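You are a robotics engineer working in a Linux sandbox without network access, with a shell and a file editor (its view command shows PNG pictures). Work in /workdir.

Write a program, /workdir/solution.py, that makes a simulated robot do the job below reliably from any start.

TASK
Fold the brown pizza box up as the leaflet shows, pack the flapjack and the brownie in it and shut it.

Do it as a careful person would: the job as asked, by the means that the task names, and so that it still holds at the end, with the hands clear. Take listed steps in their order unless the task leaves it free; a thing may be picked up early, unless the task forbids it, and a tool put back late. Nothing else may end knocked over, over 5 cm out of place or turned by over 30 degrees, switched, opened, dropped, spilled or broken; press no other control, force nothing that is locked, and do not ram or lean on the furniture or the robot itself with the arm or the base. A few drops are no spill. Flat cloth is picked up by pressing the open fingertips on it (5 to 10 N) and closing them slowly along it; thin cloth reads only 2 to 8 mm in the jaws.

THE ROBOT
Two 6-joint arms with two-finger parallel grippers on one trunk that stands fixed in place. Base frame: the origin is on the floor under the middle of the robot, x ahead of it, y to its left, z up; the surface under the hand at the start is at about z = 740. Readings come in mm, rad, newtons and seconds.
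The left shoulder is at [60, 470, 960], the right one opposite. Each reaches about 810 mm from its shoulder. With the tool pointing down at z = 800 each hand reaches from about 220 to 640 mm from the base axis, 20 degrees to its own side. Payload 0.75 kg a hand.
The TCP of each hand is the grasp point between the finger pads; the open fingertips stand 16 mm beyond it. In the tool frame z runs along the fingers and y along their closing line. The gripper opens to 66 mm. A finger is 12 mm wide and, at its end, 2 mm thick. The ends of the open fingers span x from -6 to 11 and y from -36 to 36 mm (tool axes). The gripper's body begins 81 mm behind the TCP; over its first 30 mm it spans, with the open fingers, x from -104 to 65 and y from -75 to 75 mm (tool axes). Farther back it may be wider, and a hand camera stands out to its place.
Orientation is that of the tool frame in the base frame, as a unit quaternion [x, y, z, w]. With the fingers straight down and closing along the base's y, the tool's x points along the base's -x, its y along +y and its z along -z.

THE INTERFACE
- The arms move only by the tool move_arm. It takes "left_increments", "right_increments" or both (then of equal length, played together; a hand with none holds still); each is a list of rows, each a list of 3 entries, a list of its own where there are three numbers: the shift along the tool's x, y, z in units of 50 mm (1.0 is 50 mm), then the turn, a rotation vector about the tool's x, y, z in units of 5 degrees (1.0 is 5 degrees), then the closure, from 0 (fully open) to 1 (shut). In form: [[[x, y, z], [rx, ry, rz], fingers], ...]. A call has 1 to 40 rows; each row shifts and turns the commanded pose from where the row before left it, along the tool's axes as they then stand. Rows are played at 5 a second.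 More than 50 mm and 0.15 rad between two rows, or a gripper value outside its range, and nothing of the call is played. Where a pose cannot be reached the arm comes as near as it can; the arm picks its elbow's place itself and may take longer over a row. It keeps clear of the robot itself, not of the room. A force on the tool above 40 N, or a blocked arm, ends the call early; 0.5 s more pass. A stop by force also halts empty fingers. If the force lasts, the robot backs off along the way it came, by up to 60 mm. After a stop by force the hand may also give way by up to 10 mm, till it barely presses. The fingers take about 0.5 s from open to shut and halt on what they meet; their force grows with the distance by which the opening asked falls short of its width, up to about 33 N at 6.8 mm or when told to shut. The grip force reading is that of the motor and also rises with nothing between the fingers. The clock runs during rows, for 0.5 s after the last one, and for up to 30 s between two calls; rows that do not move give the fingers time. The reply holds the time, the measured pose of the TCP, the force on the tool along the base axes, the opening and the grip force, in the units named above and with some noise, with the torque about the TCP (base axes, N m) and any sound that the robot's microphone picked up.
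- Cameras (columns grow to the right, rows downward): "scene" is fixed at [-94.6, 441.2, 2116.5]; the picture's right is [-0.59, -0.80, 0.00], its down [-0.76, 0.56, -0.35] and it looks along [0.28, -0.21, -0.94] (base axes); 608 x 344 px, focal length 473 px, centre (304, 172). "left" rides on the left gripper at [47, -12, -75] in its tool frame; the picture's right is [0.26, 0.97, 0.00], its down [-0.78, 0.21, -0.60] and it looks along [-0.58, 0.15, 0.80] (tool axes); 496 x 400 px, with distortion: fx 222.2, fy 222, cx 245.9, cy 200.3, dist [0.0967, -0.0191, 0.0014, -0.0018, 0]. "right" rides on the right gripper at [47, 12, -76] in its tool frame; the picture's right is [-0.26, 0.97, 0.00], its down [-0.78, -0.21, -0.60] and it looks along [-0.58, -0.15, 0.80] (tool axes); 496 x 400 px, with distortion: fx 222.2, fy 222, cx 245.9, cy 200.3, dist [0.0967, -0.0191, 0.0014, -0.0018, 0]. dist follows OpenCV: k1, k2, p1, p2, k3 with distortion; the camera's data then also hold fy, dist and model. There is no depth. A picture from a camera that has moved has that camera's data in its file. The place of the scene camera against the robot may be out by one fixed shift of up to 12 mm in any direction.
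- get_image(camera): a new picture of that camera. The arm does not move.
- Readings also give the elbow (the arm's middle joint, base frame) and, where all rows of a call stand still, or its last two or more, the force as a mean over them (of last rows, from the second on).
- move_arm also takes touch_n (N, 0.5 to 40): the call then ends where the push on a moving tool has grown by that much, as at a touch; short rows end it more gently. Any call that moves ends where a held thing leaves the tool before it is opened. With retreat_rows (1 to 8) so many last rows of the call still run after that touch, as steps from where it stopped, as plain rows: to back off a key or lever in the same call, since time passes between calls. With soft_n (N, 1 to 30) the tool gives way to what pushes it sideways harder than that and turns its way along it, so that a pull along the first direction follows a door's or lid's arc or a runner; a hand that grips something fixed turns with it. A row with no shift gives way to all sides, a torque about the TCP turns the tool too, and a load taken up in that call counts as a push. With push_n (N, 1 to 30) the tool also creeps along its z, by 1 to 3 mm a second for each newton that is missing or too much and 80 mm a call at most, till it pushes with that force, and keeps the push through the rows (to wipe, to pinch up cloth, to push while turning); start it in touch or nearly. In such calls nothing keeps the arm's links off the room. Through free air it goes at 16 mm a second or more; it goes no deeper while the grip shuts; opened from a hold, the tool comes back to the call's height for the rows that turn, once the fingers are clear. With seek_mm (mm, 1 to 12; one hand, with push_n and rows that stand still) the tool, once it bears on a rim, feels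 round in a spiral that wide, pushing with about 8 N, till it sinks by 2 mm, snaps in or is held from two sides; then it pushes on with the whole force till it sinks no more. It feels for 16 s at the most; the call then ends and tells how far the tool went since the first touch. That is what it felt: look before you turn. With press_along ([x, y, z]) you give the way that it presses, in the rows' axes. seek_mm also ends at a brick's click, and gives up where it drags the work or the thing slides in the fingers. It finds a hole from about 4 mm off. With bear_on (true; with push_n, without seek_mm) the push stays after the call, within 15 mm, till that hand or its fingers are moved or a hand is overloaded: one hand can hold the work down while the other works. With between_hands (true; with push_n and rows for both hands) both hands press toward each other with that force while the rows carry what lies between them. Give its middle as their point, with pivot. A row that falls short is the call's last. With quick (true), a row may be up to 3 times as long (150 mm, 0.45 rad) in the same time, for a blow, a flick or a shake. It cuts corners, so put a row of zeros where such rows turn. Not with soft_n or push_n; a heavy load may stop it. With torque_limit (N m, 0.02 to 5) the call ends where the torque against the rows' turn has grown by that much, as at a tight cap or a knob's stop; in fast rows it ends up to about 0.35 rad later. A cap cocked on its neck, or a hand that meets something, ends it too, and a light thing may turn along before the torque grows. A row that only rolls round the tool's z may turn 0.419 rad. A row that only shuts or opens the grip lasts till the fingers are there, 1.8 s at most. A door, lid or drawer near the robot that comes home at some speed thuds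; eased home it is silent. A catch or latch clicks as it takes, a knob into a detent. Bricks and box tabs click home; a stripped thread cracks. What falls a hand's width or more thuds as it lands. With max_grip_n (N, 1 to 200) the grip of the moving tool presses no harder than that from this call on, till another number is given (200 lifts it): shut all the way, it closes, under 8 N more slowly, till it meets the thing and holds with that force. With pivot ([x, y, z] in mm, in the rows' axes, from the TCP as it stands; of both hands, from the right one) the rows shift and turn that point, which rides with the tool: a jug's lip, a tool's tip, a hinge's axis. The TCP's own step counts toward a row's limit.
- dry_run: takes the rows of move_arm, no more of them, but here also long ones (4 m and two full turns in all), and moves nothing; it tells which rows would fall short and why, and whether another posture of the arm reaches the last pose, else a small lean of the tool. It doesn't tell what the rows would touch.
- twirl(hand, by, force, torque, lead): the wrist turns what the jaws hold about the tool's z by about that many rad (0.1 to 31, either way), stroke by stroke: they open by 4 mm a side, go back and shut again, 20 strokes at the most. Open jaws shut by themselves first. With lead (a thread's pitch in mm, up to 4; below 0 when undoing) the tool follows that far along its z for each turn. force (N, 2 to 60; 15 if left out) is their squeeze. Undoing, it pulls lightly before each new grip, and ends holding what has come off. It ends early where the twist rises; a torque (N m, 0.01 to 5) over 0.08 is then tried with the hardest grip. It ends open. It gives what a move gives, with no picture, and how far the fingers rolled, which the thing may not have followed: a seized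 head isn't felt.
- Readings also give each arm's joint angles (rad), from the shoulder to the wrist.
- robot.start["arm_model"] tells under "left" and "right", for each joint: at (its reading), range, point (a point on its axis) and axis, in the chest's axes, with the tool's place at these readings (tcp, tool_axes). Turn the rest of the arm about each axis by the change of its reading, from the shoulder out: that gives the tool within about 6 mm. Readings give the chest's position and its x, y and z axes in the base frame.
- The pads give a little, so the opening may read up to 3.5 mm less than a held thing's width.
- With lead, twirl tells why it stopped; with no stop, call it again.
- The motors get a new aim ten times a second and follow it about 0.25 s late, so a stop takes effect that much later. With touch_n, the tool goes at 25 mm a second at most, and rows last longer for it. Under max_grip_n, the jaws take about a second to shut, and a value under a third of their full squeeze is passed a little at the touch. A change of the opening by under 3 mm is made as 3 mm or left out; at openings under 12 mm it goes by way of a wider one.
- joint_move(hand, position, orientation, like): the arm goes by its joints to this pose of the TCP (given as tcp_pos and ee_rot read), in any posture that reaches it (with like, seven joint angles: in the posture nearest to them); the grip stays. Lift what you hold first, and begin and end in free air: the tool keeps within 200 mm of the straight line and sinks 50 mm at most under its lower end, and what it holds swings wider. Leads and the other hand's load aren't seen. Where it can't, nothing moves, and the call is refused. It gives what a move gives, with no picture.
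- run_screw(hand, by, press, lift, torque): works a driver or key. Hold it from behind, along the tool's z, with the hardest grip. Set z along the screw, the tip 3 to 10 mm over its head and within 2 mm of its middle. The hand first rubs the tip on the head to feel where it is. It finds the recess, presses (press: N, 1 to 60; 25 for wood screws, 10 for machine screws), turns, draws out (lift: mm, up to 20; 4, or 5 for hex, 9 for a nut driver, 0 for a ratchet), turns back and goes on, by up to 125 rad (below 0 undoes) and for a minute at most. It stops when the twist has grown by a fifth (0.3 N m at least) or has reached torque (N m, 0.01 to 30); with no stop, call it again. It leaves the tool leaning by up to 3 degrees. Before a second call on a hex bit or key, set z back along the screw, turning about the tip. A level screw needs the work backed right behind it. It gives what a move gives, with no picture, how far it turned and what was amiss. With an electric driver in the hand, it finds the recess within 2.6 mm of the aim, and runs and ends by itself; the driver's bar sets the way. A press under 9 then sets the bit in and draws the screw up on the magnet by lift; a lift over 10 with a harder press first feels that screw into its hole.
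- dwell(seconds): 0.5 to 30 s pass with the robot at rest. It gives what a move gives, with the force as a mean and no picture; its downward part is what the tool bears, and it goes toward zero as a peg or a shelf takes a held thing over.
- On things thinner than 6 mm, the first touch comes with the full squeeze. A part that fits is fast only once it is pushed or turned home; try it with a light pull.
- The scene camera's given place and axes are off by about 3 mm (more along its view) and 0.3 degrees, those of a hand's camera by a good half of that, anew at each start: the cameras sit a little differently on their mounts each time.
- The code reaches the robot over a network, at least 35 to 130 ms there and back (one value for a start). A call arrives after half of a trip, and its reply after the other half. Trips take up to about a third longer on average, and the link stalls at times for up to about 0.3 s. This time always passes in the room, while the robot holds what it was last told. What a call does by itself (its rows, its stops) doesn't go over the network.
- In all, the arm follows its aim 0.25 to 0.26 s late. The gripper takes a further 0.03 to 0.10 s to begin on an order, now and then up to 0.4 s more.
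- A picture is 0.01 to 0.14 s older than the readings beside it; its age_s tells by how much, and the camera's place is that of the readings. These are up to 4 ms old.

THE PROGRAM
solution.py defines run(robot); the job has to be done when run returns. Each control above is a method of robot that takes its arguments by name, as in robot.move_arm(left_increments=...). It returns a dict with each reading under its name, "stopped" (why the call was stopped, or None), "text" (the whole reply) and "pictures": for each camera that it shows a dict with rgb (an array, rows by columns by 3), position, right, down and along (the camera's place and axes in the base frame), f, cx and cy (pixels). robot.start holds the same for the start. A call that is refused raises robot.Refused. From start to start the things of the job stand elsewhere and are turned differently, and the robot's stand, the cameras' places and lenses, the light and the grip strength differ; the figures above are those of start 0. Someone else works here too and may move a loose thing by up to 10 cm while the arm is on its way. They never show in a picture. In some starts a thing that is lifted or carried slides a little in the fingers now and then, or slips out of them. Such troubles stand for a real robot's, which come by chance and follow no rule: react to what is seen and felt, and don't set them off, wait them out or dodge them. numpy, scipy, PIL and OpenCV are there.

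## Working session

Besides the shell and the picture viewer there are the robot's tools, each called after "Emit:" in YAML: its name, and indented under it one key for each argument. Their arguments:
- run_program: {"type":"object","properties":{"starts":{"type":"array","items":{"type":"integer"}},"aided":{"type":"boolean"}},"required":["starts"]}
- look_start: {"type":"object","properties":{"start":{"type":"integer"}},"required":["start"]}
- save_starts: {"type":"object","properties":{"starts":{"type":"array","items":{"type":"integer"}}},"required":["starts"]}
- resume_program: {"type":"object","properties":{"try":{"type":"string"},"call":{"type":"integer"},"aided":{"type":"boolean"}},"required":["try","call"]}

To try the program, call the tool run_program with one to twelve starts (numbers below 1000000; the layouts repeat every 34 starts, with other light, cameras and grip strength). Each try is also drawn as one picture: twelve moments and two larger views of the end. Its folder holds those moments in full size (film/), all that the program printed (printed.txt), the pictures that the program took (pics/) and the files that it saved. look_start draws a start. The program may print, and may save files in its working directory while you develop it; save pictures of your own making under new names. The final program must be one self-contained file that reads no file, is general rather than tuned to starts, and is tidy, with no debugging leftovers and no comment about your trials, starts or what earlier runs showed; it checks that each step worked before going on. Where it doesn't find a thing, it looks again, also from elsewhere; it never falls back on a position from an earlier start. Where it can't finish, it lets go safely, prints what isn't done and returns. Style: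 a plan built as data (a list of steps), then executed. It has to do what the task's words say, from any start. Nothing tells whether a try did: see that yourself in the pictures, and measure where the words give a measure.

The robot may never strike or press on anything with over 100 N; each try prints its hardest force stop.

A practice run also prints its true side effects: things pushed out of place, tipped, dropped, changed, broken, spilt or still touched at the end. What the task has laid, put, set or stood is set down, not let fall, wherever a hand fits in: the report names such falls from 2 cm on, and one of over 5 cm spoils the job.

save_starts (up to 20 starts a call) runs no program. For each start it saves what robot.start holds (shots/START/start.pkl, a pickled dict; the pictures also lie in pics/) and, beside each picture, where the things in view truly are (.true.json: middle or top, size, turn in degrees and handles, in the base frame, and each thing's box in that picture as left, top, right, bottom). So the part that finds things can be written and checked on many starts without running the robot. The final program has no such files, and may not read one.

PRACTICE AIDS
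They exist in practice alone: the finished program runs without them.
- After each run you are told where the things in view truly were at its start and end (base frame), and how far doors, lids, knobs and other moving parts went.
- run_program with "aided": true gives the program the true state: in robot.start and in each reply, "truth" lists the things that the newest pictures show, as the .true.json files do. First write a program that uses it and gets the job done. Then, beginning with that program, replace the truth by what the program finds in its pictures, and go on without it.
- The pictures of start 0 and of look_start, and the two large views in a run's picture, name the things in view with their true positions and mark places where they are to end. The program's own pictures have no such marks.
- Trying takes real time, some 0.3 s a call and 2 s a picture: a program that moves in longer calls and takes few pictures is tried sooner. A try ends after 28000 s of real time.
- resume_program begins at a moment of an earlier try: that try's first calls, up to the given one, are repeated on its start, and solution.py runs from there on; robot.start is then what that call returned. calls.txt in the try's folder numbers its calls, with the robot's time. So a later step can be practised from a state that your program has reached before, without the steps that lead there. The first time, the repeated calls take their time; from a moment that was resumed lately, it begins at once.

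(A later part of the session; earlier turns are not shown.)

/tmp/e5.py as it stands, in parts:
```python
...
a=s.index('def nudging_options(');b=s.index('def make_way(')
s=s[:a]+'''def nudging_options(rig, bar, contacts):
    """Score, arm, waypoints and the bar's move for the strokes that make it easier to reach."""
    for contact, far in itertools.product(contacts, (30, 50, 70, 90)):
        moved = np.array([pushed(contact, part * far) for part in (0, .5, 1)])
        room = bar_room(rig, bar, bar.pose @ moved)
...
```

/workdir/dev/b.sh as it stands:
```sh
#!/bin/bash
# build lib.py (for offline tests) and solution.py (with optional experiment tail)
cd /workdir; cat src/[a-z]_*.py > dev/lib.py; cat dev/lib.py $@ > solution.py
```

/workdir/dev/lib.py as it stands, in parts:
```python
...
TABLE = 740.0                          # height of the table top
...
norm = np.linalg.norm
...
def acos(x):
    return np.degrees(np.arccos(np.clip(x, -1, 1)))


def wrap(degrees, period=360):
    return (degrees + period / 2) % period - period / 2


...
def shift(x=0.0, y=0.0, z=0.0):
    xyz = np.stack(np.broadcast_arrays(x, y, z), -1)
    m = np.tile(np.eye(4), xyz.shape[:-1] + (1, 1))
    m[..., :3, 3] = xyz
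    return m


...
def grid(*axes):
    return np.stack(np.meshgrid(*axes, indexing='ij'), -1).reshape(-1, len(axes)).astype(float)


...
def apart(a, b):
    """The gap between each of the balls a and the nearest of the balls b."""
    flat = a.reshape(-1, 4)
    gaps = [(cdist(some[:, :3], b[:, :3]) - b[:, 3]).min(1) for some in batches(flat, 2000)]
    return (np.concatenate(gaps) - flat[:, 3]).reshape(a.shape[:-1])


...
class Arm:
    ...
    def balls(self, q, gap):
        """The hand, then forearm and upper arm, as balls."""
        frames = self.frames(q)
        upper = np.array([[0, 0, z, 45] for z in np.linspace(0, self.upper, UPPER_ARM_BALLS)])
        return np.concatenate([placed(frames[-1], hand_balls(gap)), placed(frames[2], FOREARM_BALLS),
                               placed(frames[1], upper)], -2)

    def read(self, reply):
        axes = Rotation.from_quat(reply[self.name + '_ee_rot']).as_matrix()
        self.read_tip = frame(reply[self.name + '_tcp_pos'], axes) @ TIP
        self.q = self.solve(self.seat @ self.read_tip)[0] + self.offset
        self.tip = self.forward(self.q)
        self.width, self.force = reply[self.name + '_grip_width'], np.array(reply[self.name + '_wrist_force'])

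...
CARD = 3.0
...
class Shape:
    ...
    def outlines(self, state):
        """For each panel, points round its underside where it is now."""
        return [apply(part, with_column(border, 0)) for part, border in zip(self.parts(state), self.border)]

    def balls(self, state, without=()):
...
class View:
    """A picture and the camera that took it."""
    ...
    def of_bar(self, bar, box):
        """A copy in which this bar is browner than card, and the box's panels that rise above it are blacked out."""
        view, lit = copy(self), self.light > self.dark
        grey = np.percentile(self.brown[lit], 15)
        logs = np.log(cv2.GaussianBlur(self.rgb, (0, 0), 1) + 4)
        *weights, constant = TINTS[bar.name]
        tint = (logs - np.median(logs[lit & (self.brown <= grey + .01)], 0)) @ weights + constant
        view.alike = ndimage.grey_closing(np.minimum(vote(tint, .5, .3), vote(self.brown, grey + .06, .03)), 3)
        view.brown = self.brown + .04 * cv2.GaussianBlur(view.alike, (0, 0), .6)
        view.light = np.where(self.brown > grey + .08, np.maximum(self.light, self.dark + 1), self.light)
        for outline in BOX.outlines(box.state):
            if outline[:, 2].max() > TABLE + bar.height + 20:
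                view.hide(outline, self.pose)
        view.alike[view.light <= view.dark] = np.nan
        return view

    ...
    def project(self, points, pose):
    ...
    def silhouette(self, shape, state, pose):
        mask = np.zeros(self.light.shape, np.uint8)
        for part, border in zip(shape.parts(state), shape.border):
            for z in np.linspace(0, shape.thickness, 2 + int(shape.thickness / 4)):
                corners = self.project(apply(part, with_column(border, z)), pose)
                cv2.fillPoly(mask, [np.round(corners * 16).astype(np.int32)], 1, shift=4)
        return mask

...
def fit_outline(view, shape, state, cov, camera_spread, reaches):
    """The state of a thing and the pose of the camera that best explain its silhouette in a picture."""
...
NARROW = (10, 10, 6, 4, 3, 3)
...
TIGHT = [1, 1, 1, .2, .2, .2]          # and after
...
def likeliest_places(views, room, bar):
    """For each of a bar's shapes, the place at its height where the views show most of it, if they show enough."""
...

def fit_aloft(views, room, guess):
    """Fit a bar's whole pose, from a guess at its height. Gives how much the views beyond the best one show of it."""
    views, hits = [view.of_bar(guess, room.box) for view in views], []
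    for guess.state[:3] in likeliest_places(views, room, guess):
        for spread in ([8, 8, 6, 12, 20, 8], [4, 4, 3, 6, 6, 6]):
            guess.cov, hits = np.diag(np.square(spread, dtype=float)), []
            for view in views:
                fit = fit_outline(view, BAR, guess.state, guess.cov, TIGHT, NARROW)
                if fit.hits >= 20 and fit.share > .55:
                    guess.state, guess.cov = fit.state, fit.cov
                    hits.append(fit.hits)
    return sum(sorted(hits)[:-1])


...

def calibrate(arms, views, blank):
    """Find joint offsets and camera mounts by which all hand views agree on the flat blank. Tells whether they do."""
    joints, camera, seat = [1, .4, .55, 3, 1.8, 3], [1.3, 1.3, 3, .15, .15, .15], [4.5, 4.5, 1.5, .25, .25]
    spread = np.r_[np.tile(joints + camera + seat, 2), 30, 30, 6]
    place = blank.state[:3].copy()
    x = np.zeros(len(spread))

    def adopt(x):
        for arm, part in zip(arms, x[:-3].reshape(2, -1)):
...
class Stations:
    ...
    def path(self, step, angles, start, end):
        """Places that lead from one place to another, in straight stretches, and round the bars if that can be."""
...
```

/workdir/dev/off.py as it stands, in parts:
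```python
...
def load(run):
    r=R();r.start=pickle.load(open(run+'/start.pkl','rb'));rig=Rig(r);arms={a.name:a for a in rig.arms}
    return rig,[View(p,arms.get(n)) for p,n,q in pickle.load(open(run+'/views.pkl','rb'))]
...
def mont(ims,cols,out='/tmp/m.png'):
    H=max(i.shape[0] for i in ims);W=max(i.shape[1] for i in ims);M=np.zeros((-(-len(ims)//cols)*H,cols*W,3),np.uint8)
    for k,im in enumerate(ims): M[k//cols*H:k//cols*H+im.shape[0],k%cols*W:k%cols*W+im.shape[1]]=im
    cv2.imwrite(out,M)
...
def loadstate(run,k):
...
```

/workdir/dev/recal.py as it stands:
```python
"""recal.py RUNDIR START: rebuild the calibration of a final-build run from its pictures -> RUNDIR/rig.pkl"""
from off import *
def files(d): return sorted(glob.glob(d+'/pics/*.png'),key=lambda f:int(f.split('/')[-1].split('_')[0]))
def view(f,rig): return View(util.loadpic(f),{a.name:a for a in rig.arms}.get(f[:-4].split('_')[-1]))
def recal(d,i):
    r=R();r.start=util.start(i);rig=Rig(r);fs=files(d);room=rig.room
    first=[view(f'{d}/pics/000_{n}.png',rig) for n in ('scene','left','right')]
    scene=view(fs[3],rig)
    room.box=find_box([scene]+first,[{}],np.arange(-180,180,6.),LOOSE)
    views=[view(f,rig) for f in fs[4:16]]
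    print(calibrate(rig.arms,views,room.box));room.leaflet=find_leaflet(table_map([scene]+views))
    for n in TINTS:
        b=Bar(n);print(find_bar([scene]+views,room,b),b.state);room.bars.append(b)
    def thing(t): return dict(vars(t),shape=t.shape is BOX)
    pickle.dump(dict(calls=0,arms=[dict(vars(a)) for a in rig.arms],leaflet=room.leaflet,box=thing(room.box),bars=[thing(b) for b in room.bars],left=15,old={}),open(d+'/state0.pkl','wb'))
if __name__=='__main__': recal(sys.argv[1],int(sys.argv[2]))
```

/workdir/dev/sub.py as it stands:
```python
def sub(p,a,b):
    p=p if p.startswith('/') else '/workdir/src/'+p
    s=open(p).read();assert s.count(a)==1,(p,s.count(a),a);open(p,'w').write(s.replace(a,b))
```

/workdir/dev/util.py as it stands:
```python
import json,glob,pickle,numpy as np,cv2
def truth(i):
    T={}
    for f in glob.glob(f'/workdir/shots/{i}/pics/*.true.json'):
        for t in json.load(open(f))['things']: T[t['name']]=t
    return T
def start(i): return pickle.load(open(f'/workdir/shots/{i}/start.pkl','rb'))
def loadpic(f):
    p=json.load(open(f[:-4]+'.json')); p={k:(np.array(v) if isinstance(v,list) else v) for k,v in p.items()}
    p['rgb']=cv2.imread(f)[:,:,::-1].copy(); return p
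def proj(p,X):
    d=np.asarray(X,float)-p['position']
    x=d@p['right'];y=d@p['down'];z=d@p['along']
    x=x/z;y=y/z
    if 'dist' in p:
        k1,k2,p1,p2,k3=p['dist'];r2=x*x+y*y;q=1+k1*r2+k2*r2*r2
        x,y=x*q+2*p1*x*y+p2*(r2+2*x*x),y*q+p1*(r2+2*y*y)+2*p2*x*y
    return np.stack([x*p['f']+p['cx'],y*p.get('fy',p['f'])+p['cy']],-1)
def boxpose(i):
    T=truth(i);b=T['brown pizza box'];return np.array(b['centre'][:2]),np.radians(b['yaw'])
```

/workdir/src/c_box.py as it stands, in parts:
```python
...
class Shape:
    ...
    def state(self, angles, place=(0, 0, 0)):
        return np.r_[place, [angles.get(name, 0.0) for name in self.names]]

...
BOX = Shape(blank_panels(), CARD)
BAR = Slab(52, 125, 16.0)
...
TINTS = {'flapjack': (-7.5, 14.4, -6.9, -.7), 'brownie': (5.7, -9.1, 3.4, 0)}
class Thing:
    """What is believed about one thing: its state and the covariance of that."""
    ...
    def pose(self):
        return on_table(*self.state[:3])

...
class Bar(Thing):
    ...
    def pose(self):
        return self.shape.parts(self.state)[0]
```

```bash
cd /workdir; grep -E "DROP|aloft|find |TROUBLE|took|park|ALL DONE|slide" runs/115_start184/log.txt | awk -F'[][ ]' '$2>=887' | cut -c1-150
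cat > /tmp/al.py <<'E'
from recal import *
import off
off.oldbar=lambda v,k:Bar(list(TINTS)[k])
rig,plan=loadstate('113_start184',0);room=rig.room;arms={a.name:a for a in rig.arms}
def case(f):
    d=pickle.load(open(f,'rb'));room.box=Thing(BOX,d['box'][:3]);room.box.state=d['box'];vs=[]
    for lens,n,w in d['views']: arms[n].width=w;vs.append(View(lens,arms[n]))
    return vs,d['true']
def cases(run): return sorted(glob.glob(f'/workdir/runs/{run}_start*/aloft*.pkl'),key=lambda f:int(f.split('aloft')[-1][:-4]))
if __name__=='__main__':
    ims=[];fs=cases('115');print(len(fs))
    for k in (0,3,len(fs)-4,len(fs)-3,len(fs)-2,len(fs)-1):
        vs,t=case(fs[k]);print(k,t,[v.pose[:3,3]-room.box.pose[:3,3] for v in vs])
        for v in vs:
            c=v.project(np.array([t[:3]]),v.pose)[0];im=cv2.getRectSubPix(v.rgb.astype(np.uint8)[:,:,::-1].copy(),(130,130),tuple(map(float,c)));ims.append(im)
    mont(ims,8)
E
./py /tmp/al.py
```

```text
[887 2283s]    aloft False [ 458. -170.   60.    0.    0.    0.] mid [ 458. -170.  748.] true [ 492. -217.  748.   63.    0.]
[891 2292s]    find True False [ 498. -209.   64.] 
[891 2292s]   slide [378. -93. -30.] -> [340. -90. -21.]
[911 2331s]   took w47.0 f2.5 bx=494 bz=790
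[912 2334s] #### DROP [ 0.  8. 60.]
[913 2336s]   TROUBLE in perform: injected bx=316 by=-131 bz=751 byaw=60
[932 2375s]    aloft False [345. -85.  38.   0.   0.   0.] mid [345. -85. 748.] true [ 316. -131.  751.   60.    0.]
[936 2382s]    find True False [ 324. -126.   61.] 
[938 2393s]   TROUBLE in confirm: a thing is not where it was 
[959 2438s]    aloft False [ 324. -126.   61.    3.    0.    0.] mid [ 324. -126.  751.] true [ 316. -131.  751.   60.    0.]
[963 2445s]    find True False [ 323. -125.   61.] 
[973 2466s]   took w46.7 f3.4 x=331 y=-109 fx=345 fy=-74 by=-133 bz=793
[980 2480s]   park at [ 528. -220.   60.] False 
[990 2499s]   took w47.4 f2.4 by=-230 bz=791
[991 2502s] #### DROP [  0. -72.   0.]
[992 2504s]   TROUBLE in perform: injected bx=315 by=-151 bz=784 byaw=-23 btilt=33
[1011 2544s]    aloft True [ 318. -147.  -22.   39.  -32.    3.] mid [ 320. -143.  786.] true [ 315. -151.  784.  -23.   33.]
[1021 2567s]   took w47.4 f2.7 bz=827
[1029 2579s]   park at [ 498. -217.  -30.] False 
[1039 2600s]   took w47.0 f3.5 by=-221 bz=792
[1041 2616s] #### DROP [ 70. -70. -45.]
[1042 2618s]   TROUBLE in perform: injected bx=374 by=-198 bz=808 byaw=-71 btilt=2
[1062 2663s]    aloft True [ 380. -193.  -70.   56.   -2.   -0.] mid [ 380. -192.  804.] true [ 374. -198.  808.  -71.    2.]
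[1072 2684s]   took w47.4 f2.6 bz=851
[1080 2696s]   park at [ 534. -188.  -60.] False 
[1090 2715s]   took w47.0 f2.7 bx=531 bz=792
[1130 2826s] ALL DONE
16
0 [438.  47. 784.  21.  51.] [array([ -1.1,  -0.5, 340.9]), array([-143.7,    1.4,  388.4]), array([  1.2, 141.3, 388.9]), array([  -0.9, -139.2,  386.7])]
3 [ 365. -281.  781.  -72.   37.] [array([ -1.9,   1.4, 342.1]), array([-142.9,   -0.6,  383.1]), array([  0. , 116.4, 318.2]), array([  -1.7, -139.9,  387.7])]
12 [ 316. -131.  751.   60.    0.] [array([ -1.3,   1.4, 341.3]), array([-140.7,    1.5,  386.6]), array([ -1.8, 140.1, 387.3]), array([  -0.4, -137.9,  387.9])]
13 [ 316. -131.  751.   60.    0.] [array([ -2. ,   0.6, 343.7]), array([-142. ,    1.8,  387.4]), array([  1.8, 138.2, 387.8]), array([  -0.7, -139.2,  388. ])]
14 [ 315. -151.  784.  -23.   33.] [array([  1. ,   1. , 342.4]), array([-142.1,    0.6,  386.5]), array([  0.3, 138.6, 387.7]), array([  -0.5, -140.7,  387.6])]
15 [ 374. -198.  808.  -71.    2.] [array([  0. ,   2.1, 343.7]), array([-142.4,    0.9,  386.9]), array([ -0.5, 139.6, 385.8]), array([  -0.8, -138. ,  387.3])]
```

View /tmp/m.png

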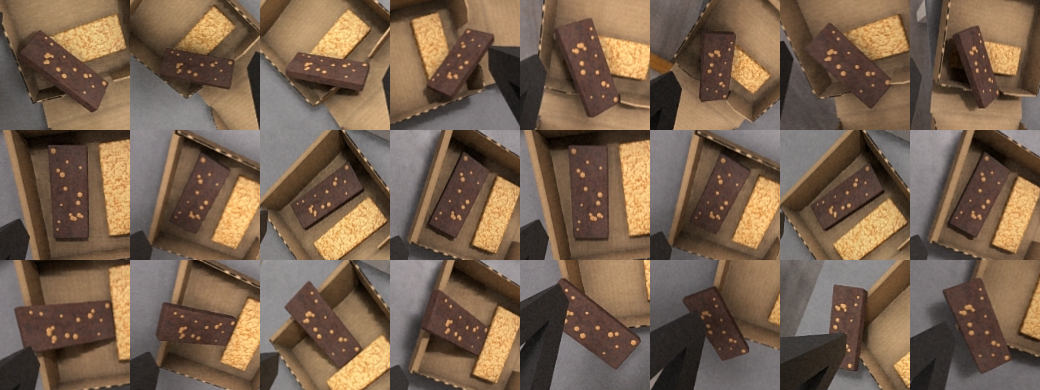

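```bash
cd /workdir; cat > /tmp/t3.py <<'E'
import sys;sys.path.insert(0,'/tmp')
from al import *
def fit2(views,guess):
    for spread in ([8,8,6,12,15,15],[4,4,3,6,6,6]):
        guess.cov,hits=np.diag(np.square(spread,dtype=float)),[]
        for view in views:
            fit=fit_outline(view,BAR,guess.state,guess.cov,TIGHT,NARROW)
            if fit.hits>=20 and fit.share>.55: guess.state,guess.cov=fit.state,fit.cov;hits.append(fit.hits)
    return hits
def region(views,st): return sum(np.nansum(v.alike[v.silhouette(BAR,st,v.pose)>0]) for v in views)
def find2(vs,pure):
    views=[v.of_bar(Bar('brownie',200),room.box) for v in vs]
    if pure:
        for v in views: v.brown=.1*cv2.GaussianBlur(np.nan_to_num(v.alike,nan=-1),(0,0),.6)+.2*(v.light>0)
    out=[]
    starts=[]
    for h in (10,34,58):
        for place in likeliest_places(views,room,Bar('brownie',h)):
            starts+=[np.r_[place,h,p,r] for p,r in grid((-28,0,28),(-40,0,40))]
    starts.sort(key=lambda s:-region(views,s))
    for s in starts[:int(sys.argv[1])]:
        g=Bar('brownie');g.state=s.copy();hits=fit2(views,g)
        out.append((region(views,g.state),hits,g))
    return max(out,key=lambda o:o[0]) if out else None
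for k,f in enumerate(cases('115')):
    vs,t=case(f);line=f'{k:2d} tilt {t[4]:.0f} z {t[2]:.0f}'
    for pure in (0,1):
        t0=time.time();r=find2(vs,pure)
        if r: s,hits,g=r;line+=f' | {(g.pose@shift(z=8))[:3,3]-t[:3]} tilt {acos(g.pose[2,2]):.0f} yaw {wrap(g.state[2]-t[3],180):.0f} {s:.0f} {hits} {time.time()-t0:.0f}s'
        else: line+=' | none'
    print(line,flush=True)
E
OMP_NUM_THREADS=1 ./py /tmp/t3.py 8
```

```text
 0 tilt 51 z 784 | [ 4.3  7.9 -1.2] tilt 53 yaw 1 8507 [50, 45, 39, 40] 2s | [ 4.9  7.8 -2. ] tilt 54 yaw 1 8570 [68, 68, 68, 59] 2s
 1 tilt 41 z 782 | [ 4.5  6.6 -1.6] tilt 40 yaw 2 8504 [47, 44] 2s | [ 4.6  6.2 -3. ] tilt 41 yaw 2 8523 [65, 65, 68, 50] 2s
 2 tilt 37 z 781 | [ 5.5  4.8 -3. ] tilt 37 yaw 1 9430 [43, 44] 2s | [ 5.9  5.  -4. ] tilt 39 yaw 1 9386 [65, 68, 67, 61] 2s
 3 tilt 37 z 781 | [ 5.8  5.  -2.7] tilt 39 yaw 1 9531 [41, 43] 2s | [ 6.   4.7 -3.6] tilt 40 yaw 1 9555 [69, 69, 66, 59] 2s
 4 tilt 35 z 780 | [ 4.4  5.1 -2.6] tilt 37 yaw 1 8267 [41, 40, 42] 2s | [ 4.9  4.9 -4.6] tilt 37 yaw 2 8302 [65, 66, 69, 56] 2s
 5 tilt 35 z 780 | [ 4.4  5.  -1.2] tilt 36 yaw 1 8315 [43, 44] 2s | [ 4.6  5.6 -3.7] tilt 37 yaw 2 8363 [65, 68, 68, 61] 2s
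 6 tilt 35 z 780 | [ 4.8  4.8 -1.2] tilt 34 yaw 2 8166 [39, 40, 39] 2s | [ 5.7  4.7 -4.6] tilt 17 yaw 2 8127 [63, 65, 64, 39] 2s
 7 tilt 33 z 780 | [ 4.5  5.  -2.7] tilt 36 yaw 1 9465 [39, 48] 2s | [ 5.3  5.  -3.5] tilt 37 yaw 1 9466 [67, 61, 67, 59] 2s
 8 tilt 33 z 780 | [ 4.   5.  -2.3] tilt 35 yaw 1 9509 [40, 42, 41] 2s | [ 4.5  4.9 -3.9] tilt 36 yaw 1 9572 [67, 64, 66, 61] 2s
 9 tilt 33 z 780 | [ 5.6  5.3 -1.6] tilt 31 yaw 1 8181 [41, 49] 2s | [ 5.5  6.3 -4.7] tilt 35 yaw 1 8192 [69, 68, 69, 63] 2s
10 tilt 31 z 782 | [ 4.8  6.8 -2. ] tilt 32 yaw 0 9993 [58, 46, 46, 49] 2s | [ 4.6  6.9 -1.8] tilt 32 yaw 0 9990 [70, 60, 61, 60] 2s
11 tilt 0 z 748 | [11.2  3.8 -7.8] tilt 4 yaw 0 3722 [64, 26, 31, 23] 2s | [12.8  2.7 -9. ] tilt 4 yaw -0 3696 [68, 27, 31, 23] 2s
12 tilt 0 z 751 | [4.9 5.3 1.3] tilt 19 yaw 1 9286 [53, 46, 43, 43] 2s | [ 3.7  6.  -0.1] tilt 4 yaw 1 9482 [64, 69, 65, 64] 2s
13 tilt 0 z 751 | [ 6.2  4.9 -2.5] tilt 11 yaw 0 9216 [49, 52, 58, 45] 2s | [ 3.8  6.4 -1.2] tilt 2 yaw 0 9483 [64, 67, 63, 59] 2s
14 tilt 33 z 784 | [ 5.4  6.2 -1.9] tilt 33 yaw 1 10201 [53, 45, 40] 2s | [ 4.7  5.6 -1.5] tilt 35 yaw 1 10394 [61, 70, 70, 65] 2s
15 tilt 2 z 808 | [ 5.7  5.5 -4. ] tilt 2 yaw 1 8832 [42, 51, 37, 55] 2s | [ 5.7  5.6 -4. ] tilt 2 yaw 1 8826 [46, 53, 50, 57] 2s
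```

```bash
cd /workdir; python3 - <<'E'
import sys,re;sys.path.insert(0,'dev')
from sub import sub
sub('d_vision.py','''"""A copy in which this bar is browner than card, and the box's panels that rise above it are blacked out."""''','''"""A copy in which this bar is browner than card. If it lies low, the box's raised panels are blacked out."""''')
sub('d_vision.py','''        view.brown = self.brown + .04 * cv2.GaussianBlur(view.alike, (0, 0), .6)
        view.light = np.where(self.brown > grey + .08, np.maximum(self.light, self.dark + 1), self.light)
        for outline in BOX.outlines(box.state):
            if outline[:, 2].max() > TABLE + bar.height + 20:
''','''        smooth, low = cv2.GaussianBlur(view.alike, (0, 0), .6), bar.height <= CARD
        view.brown = self.brown + .04 * smooth if low else .1 * smooth
        view.light = np.where(self.brown > grey + .08, np.maximum(self.light, self.dark + 1), self.light)
        for outline in BOX.outlines(box.state):
            if low and outline[:, 2].max() > TABLE + 20:
''')
s=open('src/d_vision.py').read();a=s.index('def fit_aloft');b=s.index('def calibrate')
s=s[:a]+'''def fit_pose(views, state):
    """A bar's whole state, fitted to the views from a guess; None unless at least two of them show it so."""
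    for spread in ([8, 8, 6, 12, 15, 15], [4, 4, 3, 6, 6, 6]):
        cov, agreeing = np.diag(np.square(spread, dtype=float)), 0
        for view in views:
            fit = fit_outline(view, BAR, state, cov, TIGHT, NARROW)
            if fit.hits >= 30 and fit.share > .55:
                state, cov, agreeing = fit.state, fit.cov, agreeing + 1
    return state if agreeing > 1 else None


def find_aloft(views, room, bar):
    """Look for a bar that rests on the box's walls or on the other bar. Tells whether the views show it so."""
    def covered(state):
        return sum(np.nansum(view.alike[view.silhouette(BAR, state, view.pose) > 0]) for view in views)

    levels = [Bar(bar.name, height) for height in (10, 34, 58)]
    views = [view.of_bar(levels[0], room.box) for view in views]
    guesses = [np.r_[place, level.height, tilts] for level in levels for place in likeliest_places(views, room, level)
               for tilts in grid((-28, 0, 28), (-40, 0, 40))]
    states = [fit_pose(views, guess) for guess in sorted(guesses, key=covered)[-14:]]
    best = max((state for state in states if state is not None), key=covered, default=BAR.state({}))
    if BAR.outlines(best)[0][:, 2].max() > TABLE + 14 and abs(best[4:]).max() < 60:
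        bar.shape, bar.state, bar.lost = BAR, best, False
    return not bar.lost


'''+s[b:]
open('src/d_vision.py','w').write(s)
E
cat src/[a-z]_*.py > dev/lib.py
cat > /tmp/t4.py <<'E'
import sys;sys.path.insert(0,'/tmp')
from al import *
for k,f in enumerate(cases('115')):
    vs,t=case(f);line=f'{k:2d} tilt {t[4]:.0f}';t0=time.time()
    g=Bar('brownie');r=find_aloft(vs,room,g)
    line+=f' {(g.pose@shift(z=8))[:3,3]-t[:3]} tilt {acos(g.pose[2,2]):.0f}' if r else ' not aloft'
    g=Bar('flapjack');r=find_aloft(vs,room,g)
    print(line,'| flapjack',g.state if r else 'no',f'{time.time()-t0:.0f}s',flush=True)
ims=[]
for d in sorted(glob.glob('/workdir/runs/11[23]_start*'))[:22]:
    fs=[f for f in files(d) if 'scene' not in f][-11:-3];best=None
    for f in fs:
        p=util.loadpic(f)
        if p['position'][2]>1020:
            v=View(p);a=[np.nan_to_num(v.of_bar(Bar(n,10),room.box).alike,nan=-1) for n in TINTS];s=min((x[80:260,130:370]>.5).sum() for x in a)
            if best is None or s>best[0]: best=(s,a)
    a=best[1];im=np.dstack([a[1]>0,a[0]>0,a[0]>0]).astype(np.uint8)*255;im[...,1]|=(a[1]>0).astype(np.uint8)*120
    ims.append(cv2.resize(im[40:300,110:390],None,fx=.45,fy=.45,interpolation=cv2.INTER_AREA))
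mont(ims,8)
E
OMP_NUM_THREADS=1 ./py /tmp/t4.py; ls runs | grep -E "start13[06]"
```

```text
 0 tilt 51 [ 4.9  7.8 -2. ] tilt 54 | flapjack [375.   39.5  80.   17.2  31.8  22.7] 4s
 1 tilt 41 [ 5.6  5.7 -4.3] tilt 20 | flapjack [346.3 -66.6  18.6   8.8 -41.6 -50.6] 4s
 2 tilt 37 [ 5.9  5.  -4. ] tilt 39 | flapjack no 4s
 3 tilt 37 [ 6.   4.7 -3.6] tilt 40 | flapjack no 4s
 4 tilt 35 [ 4.9  4.9 -4.6] tilt 37 | flapjack no 3s
 5 tilt 35 [ 4.6  5.6 -3.8] tilt 37 | flapjack no 3s
 6 tilt 35 [ 5.7  4.7 -4.6] tilt 17 | flapjack no 3s
 7 tilt 33 [ 5.3  5.  -3.5] tilt 37 | flapjack no 3s
 8 tilt 33 [ 4.5  4.9 -3.9] tilt 36 | flapjack no 3s
 9 tilt 33 [ 5.5  6.3 -4.8] tilt 35 | flapjack no 3s
10 tilt 31 [ 4.7  6.8 -1.8] tilt 32 | flapjack [393.2 -62.3  59.7   7.8  -1.2  18. ] 4s
11 tilt 0 not aloft | flapjack [393.  -62.5  59.3   8.4  -0.3  19.7] 4s
12 tilt 0 not aloft | flapjack no 4s
13 tilt 0 not aloft | flapjack no 4s
14 tilt 33 [ 4.7  5.6 -1.6] tilt 35 | flapjack no 4s
15 tilt 2 [ 5.7  5.5 -4.2] tilt 2 | flapjack no 4s
084_start130
084_start136
087_start130
088_start136
089_start130
091_start130
092_start136
093_start136
094_start130
095_start136
096_start130
097_start130
```

View /tmp/m.png

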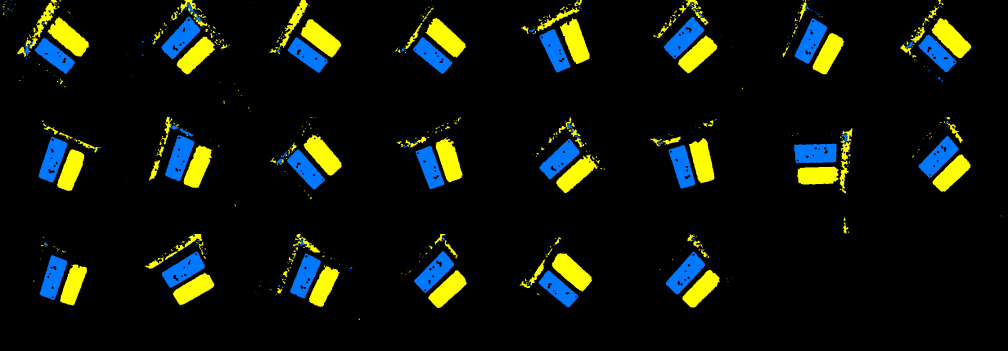

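```bash
cd /workdir; python3 - <<'E'
import sys,re;sys.path.insert(0,'dev')
from sub import sub
sub('d_vision.py','''    if BAR.outlines(best)[0][:, 2].max() > TABLE + 14 and abs(best[4:]).max() < 60:
''','''    box = room.box.balls()
    borne = apart(box[box[:, 2] > TABLE + 15], BAR.balls(best)).min() < 10 or norm(best[:2] - room.box.state[:2]) < 90
    if borne and best[3] > 13 and abs(best[4:]).max() < 60:
''')
E
cat src/[a-z]_*.py > dev/lib.py; sed -i '/^ims=\[\]/,$d' /tmp/t4.py; OMP_NUM_THREADS=1 ./py /tmp/t4.py | cut -c1-90
(cat dev/inject3.py; echo "DROPS=[(72,74,45),(0,34,70),(80,-20,75),(-75,80,-40),(40,-80,30)]") > /tmp/x.py; python3 dev/go.py 1 1 113_start184 13 /tmp/x.py
```

```text
 0 tilt 51 [ 4.9  7.8 -2. ] tilt 54 | flapjack [375.   39.5  80.   17.2  31.8  22.7] 4s
 1 tilt 41 [ 5.6  5.7 -4.3] tilt 20 | flapjack no 4s
 2 tilt 37 [ 5.9  5.  -4. ] tilt 39 | flapjack no 4s
 3 tilt 37 [ 6.   4.7 -3.6] tilt 40 | flapjack no 4s
 4 tilt 35 [ 4.9  4.9 -4.6] tilt 37 | flapjack no 3s
 5 tilt 35 [ 4.6  5.6 -3.8] tilt 37 | flapjack no 3s
 6 tilt 35 [ 5.7  4.7 -4.6] tilt 17 | flapjack no 3s
 7 tilt 33 [ 5.3  5.  -3.5] tilt 37 | flapjack no 3s
 8 tilt 33 [ 4.5  4.9 -3.9] tilt 36 | flapjack no 3s
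 9 tilt 33 [ 5.5  6.3 -4.8] tilt 35 | flapjack no 3s
10 tilt 31 [ 4.7  6.8 -1.8] tilt 32 | flapjack no 5s
11 tilt 0 not aloft | flapjack no 5s
12 tilt 0 not aloft | flapjack no 5s
13 tilt 0 not aloft | flapjack no 5s
14 tilt 33 [ 4.7  5.6 -1.6] tilt 35 | flapjack no 5s
15 tilt 2 [ 5.7  5.5 -4.2] tilt 2 | flapjack no 5s
resume 113_start184 call 425
```

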